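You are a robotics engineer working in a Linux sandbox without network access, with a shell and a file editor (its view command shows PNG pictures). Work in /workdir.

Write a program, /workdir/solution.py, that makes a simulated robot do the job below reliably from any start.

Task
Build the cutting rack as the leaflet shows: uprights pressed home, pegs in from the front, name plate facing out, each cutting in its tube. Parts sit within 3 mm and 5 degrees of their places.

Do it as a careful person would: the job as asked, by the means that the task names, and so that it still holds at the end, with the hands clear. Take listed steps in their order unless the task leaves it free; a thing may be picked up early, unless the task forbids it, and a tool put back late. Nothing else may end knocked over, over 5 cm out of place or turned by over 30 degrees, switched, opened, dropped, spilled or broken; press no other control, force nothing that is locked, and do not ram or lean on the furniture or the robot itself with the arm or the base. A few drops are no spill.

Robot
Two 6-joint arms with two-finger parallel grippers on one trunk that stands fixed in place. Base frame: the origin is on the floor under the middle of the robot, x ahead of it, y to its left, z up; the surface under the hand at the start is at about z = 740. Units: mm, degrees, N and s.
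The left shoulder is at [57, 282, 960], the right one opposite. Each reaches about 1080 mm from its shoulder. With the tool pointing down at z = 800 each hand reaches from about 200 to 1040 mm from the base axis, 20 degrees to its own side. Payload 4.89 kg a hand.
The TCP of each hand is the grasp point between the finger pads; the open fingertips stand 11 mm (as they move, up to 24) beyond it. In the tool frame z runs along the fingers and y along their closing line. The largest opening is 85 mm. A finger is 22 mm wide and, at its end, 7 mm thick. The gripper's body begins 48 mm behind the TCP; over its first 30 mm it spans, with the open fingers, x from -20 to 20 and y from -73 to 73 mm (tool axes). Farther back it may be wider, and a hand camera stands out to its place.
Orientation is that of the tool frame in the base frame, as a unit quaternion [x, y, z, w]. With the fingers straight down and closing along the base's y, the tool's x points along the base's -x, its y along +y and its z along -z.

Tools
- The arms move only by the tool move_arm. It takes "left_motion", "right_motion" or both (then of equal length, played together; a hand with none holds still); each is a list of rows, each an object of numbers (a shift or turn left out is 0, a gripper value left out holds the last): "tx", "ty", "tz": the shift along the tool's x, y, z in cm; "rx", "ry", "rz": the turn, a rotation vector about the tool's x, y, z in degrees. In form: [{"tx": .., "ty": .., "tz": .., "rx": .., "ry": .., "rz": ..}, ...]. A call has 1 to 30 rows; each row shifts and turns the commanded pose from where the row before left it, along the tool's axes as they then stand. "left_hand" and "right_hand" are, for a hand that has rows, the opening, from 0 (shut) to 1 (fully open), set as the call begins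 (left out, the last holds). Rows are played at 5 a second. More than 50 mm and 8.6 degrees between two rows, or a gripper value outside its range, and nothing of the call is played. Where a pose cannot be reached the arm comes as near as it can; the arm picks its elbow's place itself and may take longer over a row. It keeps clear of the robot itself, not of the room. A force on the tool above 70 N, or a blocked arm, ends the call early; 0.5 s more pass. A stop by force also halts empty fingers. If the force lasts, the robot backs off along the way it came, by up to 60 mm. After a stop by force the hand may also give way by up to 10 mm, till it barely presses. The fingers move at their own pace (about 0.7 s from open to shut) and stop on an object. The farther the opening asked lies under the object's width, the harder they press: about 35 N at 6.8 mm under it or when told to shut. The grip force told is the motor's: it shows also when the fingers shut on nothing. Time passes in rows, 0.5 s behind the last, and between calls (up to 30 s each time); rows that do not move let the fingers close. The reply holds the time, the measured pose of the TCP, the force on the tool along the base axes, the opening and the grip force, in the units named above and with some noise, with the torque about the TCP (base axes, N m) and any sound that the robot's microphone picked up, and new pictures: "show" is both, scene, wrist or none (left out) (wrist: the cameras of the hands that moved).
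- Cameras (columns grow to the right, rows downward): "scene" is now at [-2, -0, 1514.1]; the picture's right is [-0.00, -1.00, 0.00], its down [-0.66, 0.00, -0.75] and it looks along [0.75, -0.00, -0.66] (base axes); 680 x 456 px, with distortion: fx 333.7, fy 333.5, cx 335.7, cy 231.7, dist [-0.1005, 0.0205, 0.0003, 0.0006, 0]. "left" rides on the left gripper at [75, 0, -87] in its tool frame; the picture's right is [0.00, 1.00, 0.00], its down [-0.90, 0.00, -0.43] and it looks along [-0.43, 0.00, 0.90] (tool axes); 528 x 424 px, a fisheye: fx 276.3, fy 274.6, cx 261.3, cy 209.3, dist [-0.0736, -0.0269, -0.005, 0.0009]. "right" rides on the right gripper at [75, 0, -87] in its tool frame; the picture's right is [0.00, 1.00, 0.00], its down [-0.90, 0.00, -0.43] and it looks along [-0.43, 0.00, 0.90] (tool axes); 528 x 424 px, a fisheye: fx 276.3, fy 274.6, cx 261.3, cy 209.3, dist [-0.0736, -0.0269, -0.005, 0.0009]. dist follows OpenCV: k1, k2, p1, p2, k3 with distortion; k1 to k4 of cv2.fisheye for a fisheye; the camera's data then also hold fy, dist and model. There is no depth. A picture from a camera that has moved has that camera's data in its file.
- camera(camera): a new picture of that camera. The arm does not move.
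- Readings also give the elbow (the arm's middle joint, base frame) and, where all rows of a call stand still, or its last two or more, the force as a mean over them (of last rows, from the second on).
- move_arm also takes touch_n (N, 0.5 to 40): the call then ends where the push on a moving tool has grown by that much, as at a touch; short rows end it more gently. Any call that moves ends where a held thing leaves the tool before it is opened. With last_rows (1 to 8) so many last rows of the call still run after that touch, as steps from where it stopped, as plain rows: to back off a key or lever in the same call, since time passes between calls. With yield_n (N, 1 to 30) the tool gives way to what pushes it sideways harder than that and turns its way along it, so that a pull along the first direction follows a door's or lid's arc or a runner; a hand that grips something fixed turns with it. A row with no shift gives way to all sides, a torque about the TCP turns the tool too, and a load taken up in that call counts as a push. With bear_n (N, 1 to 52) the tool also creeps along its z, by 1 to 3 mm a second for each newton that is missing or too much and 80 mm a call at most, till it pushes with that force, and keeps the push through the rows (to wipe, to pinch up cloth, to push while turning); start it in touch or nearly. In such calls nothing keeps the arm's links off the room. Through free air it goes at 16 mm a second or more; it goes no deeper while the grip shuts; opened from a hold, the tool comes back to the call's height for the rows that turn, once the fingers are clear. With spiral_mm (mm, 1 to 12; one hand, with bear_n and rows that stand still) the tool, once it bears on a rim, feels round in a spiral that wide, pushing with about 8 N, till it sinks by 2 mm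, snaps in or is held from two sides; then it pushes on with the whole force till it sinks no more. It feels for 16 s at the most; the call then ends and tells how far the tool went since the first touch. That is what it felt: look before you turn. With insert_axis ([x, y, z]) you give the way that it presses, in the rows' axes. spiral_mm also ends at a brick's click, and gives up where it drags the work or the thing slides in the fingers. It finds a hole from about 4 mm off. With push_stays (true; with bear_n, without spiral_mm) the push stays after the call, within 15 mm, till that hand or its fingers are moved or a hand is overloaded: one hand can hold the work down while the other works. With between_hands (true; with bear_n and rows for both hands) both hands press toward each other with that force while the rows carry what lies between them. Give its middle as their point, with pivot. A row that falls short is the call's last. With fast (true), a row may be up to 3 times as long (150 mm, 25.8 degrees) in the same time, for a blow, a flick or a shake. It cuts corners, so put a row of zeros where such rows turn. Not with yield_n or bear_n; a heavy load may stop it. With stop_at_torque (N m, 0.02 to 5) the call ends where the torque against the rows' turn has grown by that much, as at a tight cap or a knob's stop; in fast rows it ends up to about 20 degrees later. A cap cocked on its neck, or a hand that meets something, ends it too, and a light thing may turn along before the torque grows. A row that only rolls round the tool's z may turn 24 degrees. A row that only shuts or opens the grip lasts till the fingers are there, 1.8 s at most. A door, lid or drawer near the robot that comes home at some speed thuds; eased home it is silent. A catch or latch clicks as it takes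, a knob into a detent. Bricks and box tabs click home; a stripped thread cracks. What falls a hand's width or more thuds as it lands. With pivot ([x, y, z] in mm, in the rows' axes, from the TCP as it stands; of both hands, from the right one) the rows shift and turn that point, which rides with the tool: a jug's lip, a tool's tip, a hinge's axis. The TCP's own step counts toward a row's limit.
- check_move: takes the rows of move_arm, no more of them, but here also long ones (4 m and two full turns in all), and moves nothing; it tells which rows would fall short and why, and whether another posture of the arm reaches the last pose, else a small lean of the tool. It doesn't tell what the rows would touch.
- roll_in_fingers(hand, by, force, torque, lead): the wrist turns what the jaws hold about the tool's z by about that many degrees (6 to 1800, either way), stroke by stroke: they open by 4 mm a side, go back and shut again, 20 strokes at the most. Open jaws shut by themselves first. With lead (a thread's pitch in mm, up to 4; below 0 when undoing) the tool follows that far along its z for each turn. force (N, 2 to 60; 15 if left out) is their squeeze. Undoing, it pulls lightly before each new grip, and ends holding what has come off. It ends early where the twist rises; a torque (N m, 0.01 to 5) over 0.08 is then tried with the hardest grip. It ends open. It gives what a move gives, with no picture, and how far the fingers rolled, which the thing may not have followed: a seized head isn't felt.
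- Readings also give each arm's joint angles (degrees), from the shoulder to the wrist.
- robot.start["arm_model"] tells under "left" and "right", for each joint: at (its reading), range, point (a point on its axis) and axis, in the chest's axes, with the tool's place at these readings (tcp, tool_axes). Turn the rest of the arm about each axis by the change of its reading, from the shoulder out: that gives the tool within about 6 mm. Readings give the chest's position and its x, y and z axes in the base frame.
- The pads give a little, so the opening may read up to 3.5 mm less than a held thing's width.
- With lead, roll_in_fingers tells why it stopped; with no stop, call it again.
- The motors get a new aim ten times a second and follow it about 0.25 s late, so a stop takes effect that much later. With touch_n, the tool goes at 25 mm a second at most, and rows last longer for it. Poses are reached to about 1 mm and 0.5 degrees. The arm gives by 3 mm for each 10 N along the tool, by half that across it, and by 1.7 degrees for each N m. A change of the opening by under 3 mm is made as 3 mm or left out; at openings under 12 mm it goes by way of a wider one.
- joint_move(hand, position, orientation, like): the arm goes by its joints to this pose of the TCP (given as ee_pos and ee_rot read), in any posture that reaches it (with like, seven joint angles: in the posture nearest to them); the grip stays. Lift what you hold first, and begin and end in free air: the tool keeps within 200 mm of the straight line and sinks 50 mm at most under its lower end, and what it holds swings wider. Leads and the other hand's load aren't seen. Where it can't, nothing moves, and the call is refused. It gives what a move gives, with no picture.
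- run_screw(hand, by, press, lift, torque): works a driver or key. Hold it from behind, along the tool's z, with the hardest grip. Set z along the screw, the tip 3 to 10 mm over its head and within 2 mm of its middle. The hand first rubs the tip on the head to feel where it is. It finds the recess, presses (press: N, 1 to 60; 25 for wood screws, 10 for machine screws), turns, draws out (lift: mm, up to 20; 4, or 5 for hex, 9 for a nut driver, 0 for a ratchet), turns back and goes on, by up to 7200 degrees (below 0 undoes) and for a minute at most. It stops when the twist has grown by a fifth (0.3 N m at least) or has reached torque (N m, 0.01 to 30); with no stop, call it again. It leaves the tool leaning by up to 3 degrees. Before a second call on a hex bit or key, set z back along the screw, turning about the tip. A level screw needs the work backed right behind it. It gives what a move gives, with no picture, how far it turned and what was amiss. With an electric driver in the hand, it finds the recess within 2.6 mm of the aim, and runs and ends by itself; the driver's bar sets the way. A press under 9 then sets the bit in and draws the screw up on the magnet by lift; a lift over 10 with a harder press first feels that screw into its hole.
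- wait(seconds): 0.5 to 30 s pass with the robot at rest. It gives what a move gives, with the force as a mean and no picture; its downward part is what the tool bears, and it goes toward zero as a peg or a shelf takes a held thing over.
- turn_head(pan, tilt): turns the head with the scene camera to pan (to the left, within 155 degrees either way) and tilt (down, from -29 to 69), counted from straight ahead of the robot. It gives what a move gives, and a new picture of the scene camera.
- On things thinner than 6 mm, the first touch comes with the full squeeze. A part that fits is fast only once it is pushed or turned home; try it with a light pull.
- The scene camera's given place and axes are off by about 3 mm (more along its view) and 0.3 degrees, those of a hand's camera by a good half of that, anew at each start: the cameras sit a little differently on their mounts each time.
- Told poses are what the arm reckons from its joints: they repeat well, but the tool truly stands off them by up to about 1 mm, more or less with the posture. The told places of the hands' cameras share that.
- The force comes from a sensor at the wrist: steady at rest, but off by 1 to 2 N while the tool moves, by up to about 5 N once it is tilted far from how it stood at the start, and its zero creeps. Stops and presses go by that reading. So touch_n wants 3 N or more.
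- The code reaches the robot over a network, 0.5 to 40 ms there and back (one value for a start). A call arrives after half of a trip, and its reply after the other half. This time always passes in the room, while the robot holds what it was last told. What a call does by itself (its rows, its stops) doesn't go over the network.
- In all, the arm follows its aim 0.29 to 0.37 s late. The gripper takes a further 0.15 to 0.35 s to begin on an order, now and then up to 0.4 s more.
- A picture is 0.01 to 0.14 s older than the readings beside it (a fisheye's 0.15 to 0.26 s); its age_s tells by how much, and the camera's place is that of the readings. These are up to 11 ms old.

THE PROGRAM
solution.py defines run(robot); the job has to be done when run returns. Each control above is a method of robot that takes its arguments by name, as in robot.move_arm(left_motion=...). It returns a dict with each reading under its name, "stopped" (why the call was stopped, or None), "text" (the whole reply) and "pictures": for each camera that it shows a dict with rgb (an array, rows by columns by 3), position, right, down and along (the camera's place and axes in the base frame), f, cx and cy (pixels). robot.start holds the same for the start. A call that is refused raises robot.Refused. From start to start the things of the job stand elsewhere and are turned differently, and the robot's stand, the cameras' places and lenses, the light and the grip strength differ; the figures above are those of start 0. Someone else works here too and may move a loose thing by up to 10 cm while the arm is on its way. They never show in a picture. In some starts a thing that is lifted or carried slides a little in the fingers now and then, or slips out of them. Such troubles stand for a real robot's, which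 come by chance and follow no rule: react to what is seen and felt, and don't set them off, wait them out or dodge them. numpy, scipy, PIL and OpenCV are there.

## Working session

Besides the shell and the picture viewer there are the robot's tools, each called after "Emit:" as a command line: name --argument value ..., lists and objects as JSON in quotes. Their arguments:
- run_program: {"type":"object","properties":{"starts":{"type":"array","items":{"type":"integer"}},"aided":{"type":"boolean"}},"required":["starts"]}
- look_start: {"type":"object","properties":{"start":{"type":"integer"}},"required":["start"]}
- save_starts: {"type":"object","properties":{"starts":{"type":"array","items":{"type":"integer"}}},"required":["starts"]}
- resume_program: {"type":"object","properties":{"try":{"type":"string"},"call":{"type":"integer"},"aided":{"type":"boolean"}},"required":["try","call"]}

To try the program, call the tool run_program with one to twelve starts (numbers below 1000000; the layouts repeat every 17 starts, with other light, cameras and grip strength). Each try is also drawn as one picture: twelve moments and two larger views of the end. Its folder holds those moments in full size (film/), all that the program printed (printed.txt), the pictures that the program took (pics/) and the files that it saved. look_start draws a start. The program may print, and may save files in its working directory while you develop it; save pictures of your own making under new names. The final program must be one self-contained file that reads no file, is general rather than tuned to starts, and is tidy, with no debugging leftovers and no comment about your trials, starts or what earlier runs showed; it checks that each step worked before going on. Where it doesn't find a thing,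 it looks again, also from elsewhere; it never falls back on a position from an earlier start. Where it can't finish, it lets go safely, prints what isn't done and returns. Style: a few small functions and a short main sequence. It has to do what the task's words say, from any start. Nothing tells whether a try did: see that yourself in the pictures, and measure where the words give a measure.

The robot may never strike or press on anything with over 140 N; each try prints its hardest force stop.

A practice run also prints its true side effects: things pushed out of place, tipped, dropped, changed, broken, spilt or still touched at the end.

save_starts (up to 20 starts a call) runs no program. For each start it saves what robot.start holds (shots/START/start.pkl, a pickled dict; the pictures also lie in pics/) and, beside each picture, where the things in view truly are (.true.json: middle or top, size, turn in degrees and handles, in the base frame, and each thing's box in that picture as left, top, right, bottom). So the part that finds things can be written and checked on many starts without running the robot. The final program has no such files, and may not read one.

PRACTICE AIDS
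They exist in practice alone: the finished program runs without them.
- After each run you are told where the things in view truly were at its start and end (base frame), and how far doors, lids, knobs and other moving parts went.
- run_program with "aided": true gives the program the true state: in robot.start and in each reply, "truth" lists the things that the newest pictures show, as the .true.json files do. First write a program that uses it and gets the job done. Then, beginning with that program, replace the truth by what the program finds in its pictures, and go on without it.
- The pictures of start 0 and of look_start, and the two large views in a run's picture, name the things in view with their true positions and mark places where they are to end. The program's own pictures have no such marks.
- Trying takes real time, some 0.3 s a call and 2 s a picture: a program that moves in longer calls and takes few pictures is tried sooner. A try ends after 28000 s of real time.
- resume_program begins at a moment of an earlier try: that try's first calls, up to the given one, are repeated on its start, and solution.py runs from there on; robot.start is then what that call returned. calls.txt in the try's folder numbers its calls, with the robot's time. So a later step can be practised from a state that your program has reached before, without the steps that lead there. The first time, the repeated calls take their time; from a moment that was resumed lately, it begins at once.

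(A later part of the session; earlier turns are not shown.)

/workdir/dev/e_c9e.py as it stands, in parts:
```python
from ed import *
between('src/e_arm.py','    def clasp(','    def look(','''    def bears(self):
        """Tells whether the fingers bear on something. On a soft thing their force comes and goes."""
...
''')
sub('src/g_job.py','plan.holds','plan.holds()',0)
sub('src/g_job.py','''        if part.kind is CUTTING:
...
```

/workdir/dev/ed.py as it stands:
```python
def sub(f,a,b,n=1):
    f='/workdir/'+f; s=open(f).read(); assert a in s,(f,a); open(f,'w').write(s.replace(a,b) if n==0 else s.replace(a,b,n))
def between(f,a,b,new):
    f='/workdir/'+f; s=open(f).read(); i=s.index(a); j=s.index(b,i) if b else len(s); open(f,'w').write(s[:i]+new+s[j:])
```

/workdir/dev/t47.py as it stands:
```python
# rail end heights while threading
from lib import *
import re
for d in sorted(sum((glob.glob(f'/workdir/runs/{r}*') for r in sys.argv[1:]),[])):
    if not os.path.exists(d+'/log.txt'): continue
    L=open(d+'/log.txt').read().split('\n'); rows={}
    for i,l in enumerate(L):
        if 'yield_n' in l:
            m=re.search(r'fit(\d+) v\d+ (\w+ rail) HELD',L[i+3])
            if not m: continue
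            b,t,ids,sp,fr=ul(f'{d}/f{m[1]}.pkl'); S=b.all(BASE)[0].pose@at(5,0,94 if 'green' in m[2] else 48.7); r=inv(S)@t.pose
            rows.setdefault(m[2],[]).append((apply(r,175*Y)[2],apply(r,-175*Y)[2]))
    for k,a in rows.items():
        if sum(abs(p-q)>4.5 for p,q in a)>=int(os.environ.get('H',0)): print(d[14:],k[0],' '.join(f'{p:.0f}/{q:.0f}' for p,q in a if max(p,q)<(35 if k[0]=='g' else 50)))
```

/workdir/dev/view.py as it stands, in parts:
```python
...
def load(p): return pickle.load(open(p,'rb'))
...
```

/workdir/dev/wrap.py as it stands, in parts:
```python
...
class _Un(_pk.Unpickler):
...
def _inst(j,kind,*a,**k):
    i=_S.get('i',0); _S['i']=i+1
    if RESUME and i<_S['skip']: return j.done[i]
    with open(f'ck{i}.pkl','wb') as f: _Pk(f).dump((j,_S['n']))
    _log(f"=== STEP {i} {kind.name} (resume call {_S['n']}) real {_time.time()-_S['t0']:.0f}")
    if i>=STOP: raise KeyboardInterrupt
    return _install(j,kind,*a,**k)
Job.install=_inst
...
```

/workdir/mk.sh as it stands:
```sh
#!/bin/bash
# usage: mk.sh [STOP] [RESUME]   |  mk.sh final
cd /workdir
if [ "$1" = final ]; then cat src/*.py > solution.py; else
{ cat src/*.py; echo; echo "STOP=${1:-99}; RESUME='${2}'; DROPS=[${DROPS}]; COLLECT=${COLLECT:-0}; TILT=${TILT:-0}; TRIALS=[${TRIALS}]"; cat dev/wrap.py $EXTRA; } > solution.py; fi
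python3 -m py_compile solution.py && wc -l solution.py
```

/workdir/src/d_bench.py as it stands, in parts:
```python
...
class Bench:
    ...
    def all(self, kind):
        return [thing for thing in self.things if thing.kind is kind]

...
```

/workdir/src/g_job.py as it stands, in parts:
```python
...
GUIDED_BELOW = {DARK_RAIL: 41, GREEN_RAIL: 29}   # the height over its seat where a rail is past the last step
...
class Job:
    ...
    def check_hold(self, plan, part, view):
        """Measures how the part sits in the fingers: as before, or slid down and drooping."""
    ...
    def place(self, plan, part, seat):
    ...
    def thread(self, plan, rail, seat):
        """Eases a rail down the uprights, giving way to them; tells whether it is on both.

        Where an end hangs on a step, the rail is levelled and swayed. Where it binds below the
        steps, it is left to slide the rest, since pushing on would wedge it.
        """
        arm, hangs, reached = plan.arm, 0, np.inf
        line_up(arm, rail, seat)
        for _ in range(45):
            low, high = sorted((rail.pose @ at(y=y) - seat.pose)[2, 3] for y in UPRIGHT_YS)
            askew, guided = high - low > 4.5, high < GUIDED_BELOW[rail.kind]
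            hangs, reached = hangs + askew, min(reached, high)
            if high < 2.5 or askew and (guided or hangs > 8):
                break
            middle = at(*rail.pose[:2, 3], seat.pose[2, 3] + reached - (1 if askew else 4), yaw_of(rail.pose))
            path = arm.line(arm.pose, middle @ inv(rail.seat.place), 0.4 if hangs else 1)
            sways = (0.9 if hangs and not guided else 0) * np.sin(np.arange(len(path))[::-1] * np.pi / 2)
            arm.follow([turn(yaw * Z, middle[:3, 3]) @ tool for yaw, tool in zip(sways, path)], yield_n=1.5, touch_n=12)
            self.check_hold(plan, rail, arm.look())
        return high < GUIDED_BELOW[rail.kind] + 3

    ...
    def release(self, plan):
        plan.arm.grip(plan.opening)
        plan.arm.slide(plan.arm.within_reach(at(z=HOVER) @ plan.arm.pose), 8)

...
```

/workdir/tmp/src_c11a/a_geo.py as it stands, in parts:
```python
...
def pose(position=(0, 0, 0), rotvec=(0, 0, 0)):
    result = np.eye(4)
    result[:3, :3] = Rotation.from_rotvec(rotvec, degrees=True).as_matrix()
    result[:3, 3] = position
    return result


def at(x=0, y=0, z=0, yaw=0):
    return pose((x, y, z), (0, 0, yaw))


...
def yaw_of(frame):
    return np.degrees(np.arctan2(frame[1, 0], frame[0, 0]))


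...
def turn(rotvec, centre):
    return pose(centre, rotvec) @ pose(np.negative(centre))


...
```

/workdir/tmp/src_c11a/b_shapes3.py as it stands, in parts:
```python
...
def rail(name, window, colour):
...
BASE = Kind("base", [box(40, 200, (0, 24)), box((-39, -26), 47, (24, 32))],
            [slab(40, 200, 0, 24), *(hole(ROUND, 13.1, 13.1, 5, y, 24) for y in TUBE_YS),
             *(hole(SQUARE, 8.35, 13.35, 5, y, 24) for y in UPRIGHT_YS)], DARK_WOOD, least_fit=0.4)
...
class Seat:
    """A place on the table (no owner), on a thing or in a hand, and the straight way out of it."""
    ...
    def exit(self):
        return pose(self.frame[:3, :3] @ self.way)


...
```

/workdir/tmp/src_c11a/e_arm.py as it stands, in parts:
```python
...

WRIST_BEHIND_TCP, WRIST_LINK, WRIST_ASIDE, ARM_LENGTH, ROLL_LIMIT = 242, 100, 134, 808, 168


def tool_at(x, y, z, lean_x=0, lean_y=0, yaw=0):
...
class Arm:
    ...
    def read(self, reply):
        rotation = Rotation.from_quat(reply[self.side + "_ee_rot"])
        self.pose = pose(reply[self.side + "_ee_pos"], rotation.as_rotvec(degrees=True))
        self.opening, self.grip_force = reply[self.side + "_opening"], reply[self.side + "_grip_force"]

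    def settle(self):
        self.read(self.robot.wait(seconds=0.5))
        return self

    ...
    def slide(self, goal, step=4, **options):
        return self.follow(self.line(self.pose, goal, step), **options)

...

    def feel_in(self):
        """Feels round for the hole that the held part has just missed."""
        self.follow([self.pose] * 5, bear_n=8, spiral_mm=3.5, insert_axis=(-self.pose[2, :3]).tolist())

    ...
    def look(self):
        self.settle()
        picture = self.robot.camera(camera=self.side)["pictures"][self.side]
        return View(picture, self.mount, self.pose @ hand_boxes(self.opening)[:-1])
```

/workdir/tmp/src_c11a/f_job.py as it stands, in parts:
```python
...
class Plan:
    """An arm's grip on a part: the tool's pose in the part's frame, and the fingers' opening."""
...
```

```bash
cd /workdir && cat > dev/exp9.py <<'E'
def _build(j):
    global line_up
    b,t,ids,sp,fr=_Un(open('/workdir/runs/060_start244/f153.pkl','rb')).load()
    j.bench,j.base=b,b.all(BASE)[0]; arm=j.arms[0]=j.busy=t.seat.owner
    plan=Plan(0,arm,inv(t.seat.place),52,66); seat=Seat(j.base,at(5,0,94),(0,0,45))
    keep,line_up=line_up,lambda *a:None
    r=j.thread(plan,t,seat); print('thread',r); line_up=keep
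    if r: t.seat=seat; j.release(plan)
    else:
        arm.slide(seat.exit@arm.pose,touch_n=25); j.check_hold(plan,t,arm.look()); j.place(plan,t,seat)
Job.build=_build
E
EXTRA=dev/exp9.py ./mk.sh 4 /workdir/runs/060_start244/ck3.pkl
```

```text
1560 solution.py
```

Emit:
resume_program --try "060_start244" --call 257

```text
start 244: the program ran to its end; ended at 401 s after 31 calls; force stops 0; side effects: rack rail green is still touched; picture: runs/062_start244/film.png
truly, at the start (base frame, mm): rack base middle [875.0, 95.0, 756.0], turned -91.0 degrees; locking peg middle [697.0, 421.0, 749.0], turned -114.0 degrees; locking peg middle [745.0, 538.0, 749.0], turned -99.0 degrees; dark rail middle [739.0, 101.0, 756.0], turned -100.0 degrees; green rail middle [991.0, 91.0, 756.0], turned -89.0 degrees; rooting tube middle [798.0, 380.0, 808.0], turned -93.0 degrees; pothos cutting middle [794.0, -255.0, 812.0], turned -103.0 degrees; rooting tube middle [853.0, 377.0, 808.0], turned -93.0 degrees; inch plant cutting middle [984.0, 476.0, 812.0], turned -111.0 degrees; rooting tube middle [908.0, 374.0, 808.0], turned -93.0 degrees; coleus cutting middle [872.0, 519.0, 812.0], turned -111.0 degrees; rooting tube middle [730.0, -165.0, 808.0], turned -90.0 degrees; pothos cutting middle [911.0, -281.0, 812.0], turned -103.0 degrees; rooting tube middle [785.0, -165.0, 808.0], turned -90.0 degrees; inch plant cutting middle [928.0, 497.0, 812.0], turned -111.0 degrees; rooting tube middle [840.0, -165.0, 808.0], turned -90.0 degrees
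truly, at the end (base frame, mm): rack base middle [809.0, 239.0, 756.0], turned -81.0 degrees; locking peg middle [697.0, 421.0, 749.0], turned -114.0 degrees; locking peg middle [745.0, 538.0, 749.0], turned -99.0 degrees; dark rail middle [814.0, 240.0, 793.0], turned -81.0 degrees; green rail middle [511.0, 518.0, 1027.0], turned 0.0 degrees; rooting tube middle [811.0, 482.0, 808.0], turned -117.0 degrees; pothos cutting middle [794.0, -255.0, 812.0], turned -103.0 degrees; rooting tube middle [860.0, 457.0, 808.0], turned -117.0 degrees; inch plant cutting middle [986.0, 477.0, 812.0], turned -114.0 degrees; rooting tube middle [909.0, 431.0, 808.0], turned -117.0 degrees; coleus cutting middle [876.0, 526.0, 812.0], turned -114.0 degrees; rooting tube middle [730.0, -165.0, 808.0], turned -90.0 degrees; pothos cutting middle [911.0, -281.0, 812.0], turned -103.0 degrees; rooting tube middle [785.0, -165.0, 808.0], turned -90.0 degrees; inch plant cutting middle [931.0, 501.0, 812.0], turned -114.0 degrees; rooting tube middle [840.0, -165.0, 808.0], turned -90.0 degrees
thread False
Giving up: the green rail has moved in the fingers. Not in place: 1 x green rail, 2 x peg, 1 x name plate, 6 x tube, 6 x cutting
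```

```bash
cd /workdir/dev && python3 t47.py 062; grep -v ' base sup' ../runs/062*/log.txt | cut -c1-130 | awk 'NR%4==1||NR%4==3' | head -40
```

```text
062_start244 g 33/22 33/25 32/26 32/26 32/22 32/22 33/25 33/26 33/24
[217|364]   l move yield_n=1.5 touch_n=12 err [-0.1 -0.1 -1. ] -0.04yaw F [0.7, 0.9, -2.4] T-0.40 52.8 
[219|365]   fit1 v219 green rail HELD sup 0.96 d -0.0 -0.3 -0.4 / -0.01 2.13 -0.04
[220|367]   l move yield_n=1.5 touch_n=12 err [-0.1 -0.2  0.7] -0.05yaw F [2.6, 0.1, -2.7] T-0.42 52.8 
[222|368]   fit4 v222 green rail HELD sup 0.97 d 0.0 -0.4 -0.0 / -0.00 1.11 -0.00
[223|371]   l move yield_n=1.5 touch_n=12 err [ 0.4 -0.   0. ] -0.18yaw F [3.6, 0.1, -1.9] T-0.63 52.8 
[225|372]   fit7 v225 green rail HELD sup 0.95 d -0.1 0.2 0.2 / 0.01 0.83 0.06
[226|373]   l move yield_n=1.5 touch_n=12 err [ 0.2 -0.1 -0.3] -0.04yaw F [3.6, -0.3, -1.7] T-0.65 52.8 
[228|374]   fit10 v228 green rail HELD sup 0.98 d -0.1 -0.0 -0.2 / 0.02 0.96 0.06
[229|377]   l move yield_n=1.5 touch_n=12 err [-0.1 -0.2  1.4] 0.01yaw F [4.3, -0.5, 0.5] T-0.75 52.8 
[231|378]   fit13 v231 green rail HELD sup 0.98 d 0.1 0.3 -0.3 / -0.00 1.76 0.28
[232|380]   l move yield_n=1.5 touch_n=12 err [-0.2 -0.1 -1.2] 0.11yaw F [4.6, -0.8, -1.6] T-0.75 52.8 
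[234|382]   fit16 v234 green rail HELD sup 0.97 d 0.0 0.2 0.0 / -0.02 1.39 0.25
[235|384]   l move yield_n=1.5 touch_n=12 err [-0.2 -0.  -0.3] -0.16yaw F [5.4, -0.3, -1.8] T-0.77 52.8 
[237|385]   fit19 v237 green rail HELD sup 0.97 d -0.0 -0.2 -0.2 / 0.01 1.45 -0.00
[238|387]   l move yield_n=1.5 touch_n=12 err [-0.1 -0.2  0.3] 0.01yaw F [6.7, -0.3, -1.8] T-0.78 52.8 
[240|388]   fit22 v240 green rail HELD sup 0.96 d -0.3 -0.0 0.1 / 0.03 0.92 0.13
[241|390]   l move yield_n=1.5 touch_n=12 err [ 0.2  0.  -0.1] -0.07yaw F [6.2, -0.3, -2.0] T-0.77 52.8 
[243|391]   fit25 v243 green rail HELD sup 0.92 d -0.2 -0.0 -0.1 / 0.04 1.99 0.12
[244|395]   l move touch_n=25 err [-0.4 -2.4 -4.7] 0.28yaw F [3.3, -3.5, -10.8] T-0.88 53.2 
[246|396]   fit28 v246 green rail HELD sup 0.50 d 0.0 0.0 0.0 / 0.00 0.00 0.00
[246|396] TROUBLE in check_hold : the green rail has moved in the fingers
[247|401] END real 63
```

```bash
cd /workdir/dev && python3 - <<'E'
from ed import *
sub('src/e_arm.py','''ROLL_LIMIT = 242, 100, 134, 808, 168
''','''ROLL_LIMIT = 242, 100, 134, 808, 168
GIVE = (0.2, 0.2, 1.7)      # how far the hand gives for each N sideways and each N m of twist
''')
sub('src/e_arm.py','''reply[self.side + "_grip_force"]
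''','''reply[self.side + "_grip_force"]
        self.strain = np.array([*reply[self.side + "_ft_force"][:2], reply[self.side + "_torque"][2]])
''')
sub('src/e_arm.py','''    def feel_in(self):''','''    def relief(self, free):
        """The level motion that brings the sideways push and twist on the hand back to their free readings."""
        x, y, yaw = (self.strain - free) * GIVE
        return at(x, y) @ turn(yaw * Z, self.pose[:3, 3])

    def feel_in(self):''')
sub('src/g_job.py','''        line_up(arm, rail, seat)
        for _ in range(45):''','''        line_up(arm, rail, seat)
        free = arm.settle().strain
        for _ in range(45):''')
sub('src/g_job.py','''            middle = at(*rail.pose[:2, 3], seat.pose[2, 3] + reached - (1 if askew else 4), yaw_of(rail.pose))
''','''            eased = arm.relief(free) @ rail.pose
            middle = at(*eased[:2, 3], seat.pose[2, 3] + reached - (1 if askew else 4), yaw_of(eased))
''')
sub('dev/exp9.py','''    r=j.thread(''','''    st=arm.settle
    def once():
        del arm.settle; st(); now=arm.strain
        class F: strain=np.array([2.0,0.3,-0.085])
        return F
    arm.settle=once
    r=j.thread(''')
sub('dev/exp9.py','''    else:
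        arm.slide(seat.exit@arm.pose,touch_n=25); j.check_hold(plan,t,arm.look()); j.place(plan,t,seat)
''','''    raise KeyboardInterrupt
''')
E
cd ..; EXTRA=dev/exp9.py ./mk.sh 4 /workdir/runs/060_start244/ck3.pkl
```

```text
1574 solution.py
```

Emit:
resume_program --try "060_start244" --call 257

```text
start 244: the program ran to its end; ended at 399 s after 30 calls; force stops 0; side effects: none; picture: runs/063_start244/film.png
truly, at the start (base frame, mm): rack base middle [875.0, 95.0, 756.0], turned -91.0 degrees; locking peg middle [697.0, 421.0, 749.0], turned -114.0 degrees; locking peg middle [745.0, 538.0, 749.0], turned -99.0 degrees; dark rail middle [739.0, 101.0, 756.0], turned -100.0 degrees; green rail middle [991.0, 91.0, 756.0], turned -89.0 degrees; rooting tube middle [798.0, 380.0, 808.0], turned -93.0 degrees; pothos cutting middle [794.0, -255.0, 812.0], turned -103.0 degrees; rooting tube middle [853.0, 377.0, 808.0], turned -93.0 degrees; inch plant cutting middle [984.0, 476.0, 812.0], turned -111.0 degrees; rooting tube middle [908.0, 374.0, 808.0], turned -93.0 degrees; coleus cutting middle [872.0, 519.0, 812.0], turned -111.0 degrees; rooting tube middle [730.0, -165.0, 808.0], turned -90.0 degrees; pothos cutting middle [911.0, -281.0, 812.0], turned -103.0 degrees; rooting tube middle [785.0, -165.0, 808.0], turned -90.0 degrees; inch plant cutting middle [928.0, 497.0, 812.0], turned -111.0 degrees; rooting tube middle [840.0, -165.0, 808.0], turned -90.0 degrees
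truly, at the end (base frame, mm): rack base middle [875.0, 95.0, 756.0], turned -91.0 degrees; locking peg middle [697.0, 421.0, 749.0], turned -114.0 degrees; locking peg middle [745.0, 538.0, 749.0], turned -99.0 degrees; dark rail middle [881.0, 95.0, 793.0], turned -91.0 degrees; green rail middle [880.0, 95.0, 838.0], turned -91.0 degrees; rooting tube middle [798.0, 380.0, 808.0], turned -93.0 degrees; pothos cutting middle [794.0, -255.0, 812.0], turned -103.0 degrees; rooting tube middle [853.0, 377.0, 808.0], turned -93.0 degrees; inch plant cutting middle [984.0, 476.0, 812.0], turned -111.0 degrees; rooting tube middle [908.0, 374.0, 808.0], turned -93.0 degrees; coleus cutting middle [872.0, 519.0, 812.0], turned -111.0 degrees; rooting tube middle [730.0, -165.0, 808.0], turned -90.0 degrees; pothos cutting middle [911.0, -281.0, 812.0], turned -103.0 degrees; rooting tube middle [785.0, -165.0, 808.0], turned -90.0 degrees; inch plant cutting middle [928.0, 497.0, 812.0], turned -111.0 degrees; rooting tube middle [840.0, -165.0, 808.0], turned -90.0 degrees
thread True
```

```bash
cd /workdir/dev && python3 t47.py 063; grep -v ' base sup' ../runs/063*/log.txt | cut -c1-130 | awk 'NR%4==1||NR%4==3' | head -40
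```

```text
063_start244 g 30/25 27/24 23/22 21/19 19/15 16/12 13/10 11/6 10/1
[218|365]   l move yield_n=1.5 touch_n=12 err [-0.4  0.1 -1.9] 0.25yaw F [2.4, 0.9, -2.3] T-0.13 52.4 
[220|366]   fit1 v220 green rail HELD sup 0.95 d -0.0 -0.4 -0.3 / 0.03 1.00 -0.19
[221|368]   l move yield_n=1.5 touch_n=12 err [ 0.2  0.2 -0.5] 0.02yaw F [1.9, -0.2, -2.5] T-0.10 52.4 
[223|369]   fit4 v223 green rail HELD sup 0.96 d 0.0 -0.2 -0.2 / -0.01 0.49 -0.04
[224|372]   l move yield_n=1.5 touch_n=12 err [ 0.1 -0.2  0.9] -0.02yaw F [1.7, 0.8, -2.6] T-0.10 52.4 
[226|373]   fit7 v226 green rail HELD sup 0.98 d 0.1 0.2 0.3 / -0.00 0.15 0.01
[227|376]   l move yield_n=1.5 touch_n=12 err [-0.1 -0.   1.1] -0.22yaw F [5.2, 0.0, -2.7] T-0.18 52.4 
[229|377]   fit10 v229 green rail HELD sup 0.98 d 0.0 -0.5 -0.1 / 0.03 0.20 -0.06
[230|379]   l move yield_n=1.5 touch_n=12 err [-0.7  0.  -0.3] 0.16yaw F [2.4, 0.1, -2.9] T-0.13 52.4 
[232|380]   fit13 v232 green rail HELD sup 0.96 d 0.1 0.2 -0.3 / -0.01 0.74 0.06
[233|383]   l move yield_n=1.5 touch_n=12 err [-0.1 -0.1  0.3] -0.02yaw F [2.6, 0.0, -2.4] T-0.18 52.4 
[235|384]   fit16 v235 green rail HELD sup 0.96 d 0.1 0.2 0.2 / -0.02 0.71 -0.01
[236|387]   l move yield_n=1.5 touch_n=12 err [-0.3 -0.   0.4] 0.07yaw F [2.7, 2.1, -1.8] T-0.15 52.4 
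[238|388]   fit19 v238 green rail HELD sup 0.96 d 0.2 0.1 0.2 / -0.01 0.36 0.13
[239|390]   l move yield_n=1.5 touch_n=12 err [ 0.1 -0.3  0.6] 0.04yaw F [5.2, 1.1, -1.4] T-0.15 52.4 
[241|391]   fit22 v241 green rail HELD sup 0.99 d -0.1 -0.3 -0.3 / 0.01 0.80 0.03
[242|394]   l move yield_n=1.5 touch_n=12 err [-0.7 -0.3  0.3] -0.06yaw F [6.1, -0.1, -0.9] T-0.19 52.4 
[244|395]   fit25 v244 green rail HELD sup 0.98 d 0.5 0.1 -0.0 / -0.01 1.47 -0.01
[245|397]   l grip 66.0 -> 66.3 0.1 F [2.1, -0.4, -2.1] 
```

```bash
cd /workdir/dev && python3 - <<'E'
from ed import *
sub('src/g_job.py','return high < GUIDED_BELOW[rail.kind] + 3','return low < GUIDED_BELOW[rail.kind]')
sub('src/g_job.py','tells whether it is on both.','tells whether they hold it.')
E
cd ..; sed -n '/def thread/,/def push_in/p' src/g_job.py; ./mk.sh
```

```text
    def thread(self, plan, rail, seat):
        """Eases a rail down the uprights, giving way to them; tells whether they hold it.

        Where an end hangs on a step, the rail is levelled and swayed. Where it binds below the
        steps, it is left to slide the rest, since pushing on would wedge it.
        """
        arm, hangs, reached = plan.arm, 0, np.inf
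        line_up(arm, rail, seat)
        free = arm.settle().strain
        for _ in range(45):
            low, high = sorted((rail.pose @ at(y=y) - seat.pose)[2, 3] for y in UPRIGHT_YS)
            askew, guided = high - low > 4.5, high < GUIDED_BELOW[rail.kind]
            hangs, reached = hangs + askew, min(reached, high)
            if high < 2.5 or askew and (guided or hangs > 8):
                break
            eased = arm.relief(free) @ rail.pose
            middle = at(*eased[:2, 3], seat.pose[2, 3] + reached - (1 if askew else 4), yaw_of(eased))
            path = arm.line(arm.pose, middle @ inv(rail.seat.place), 0.4 if hangs else 1)
            sways = (0.9 if hangs and not guided else 0) * np.sin(np.arange(len(path))[::-1] * np.pi / 2)
            arm.follow([turn(yaw * Z, middle[:3, 3]) @ tool for yaw, tool in zip(sways, path)], yield_n=1.5, touch_n=12)
            self.check_hold(plan, rail, arm.look())
        return low < GUIDED_BELOW[rail.kind]

    def push_in(self, plan, peg, seat):
1558 solution.py
```

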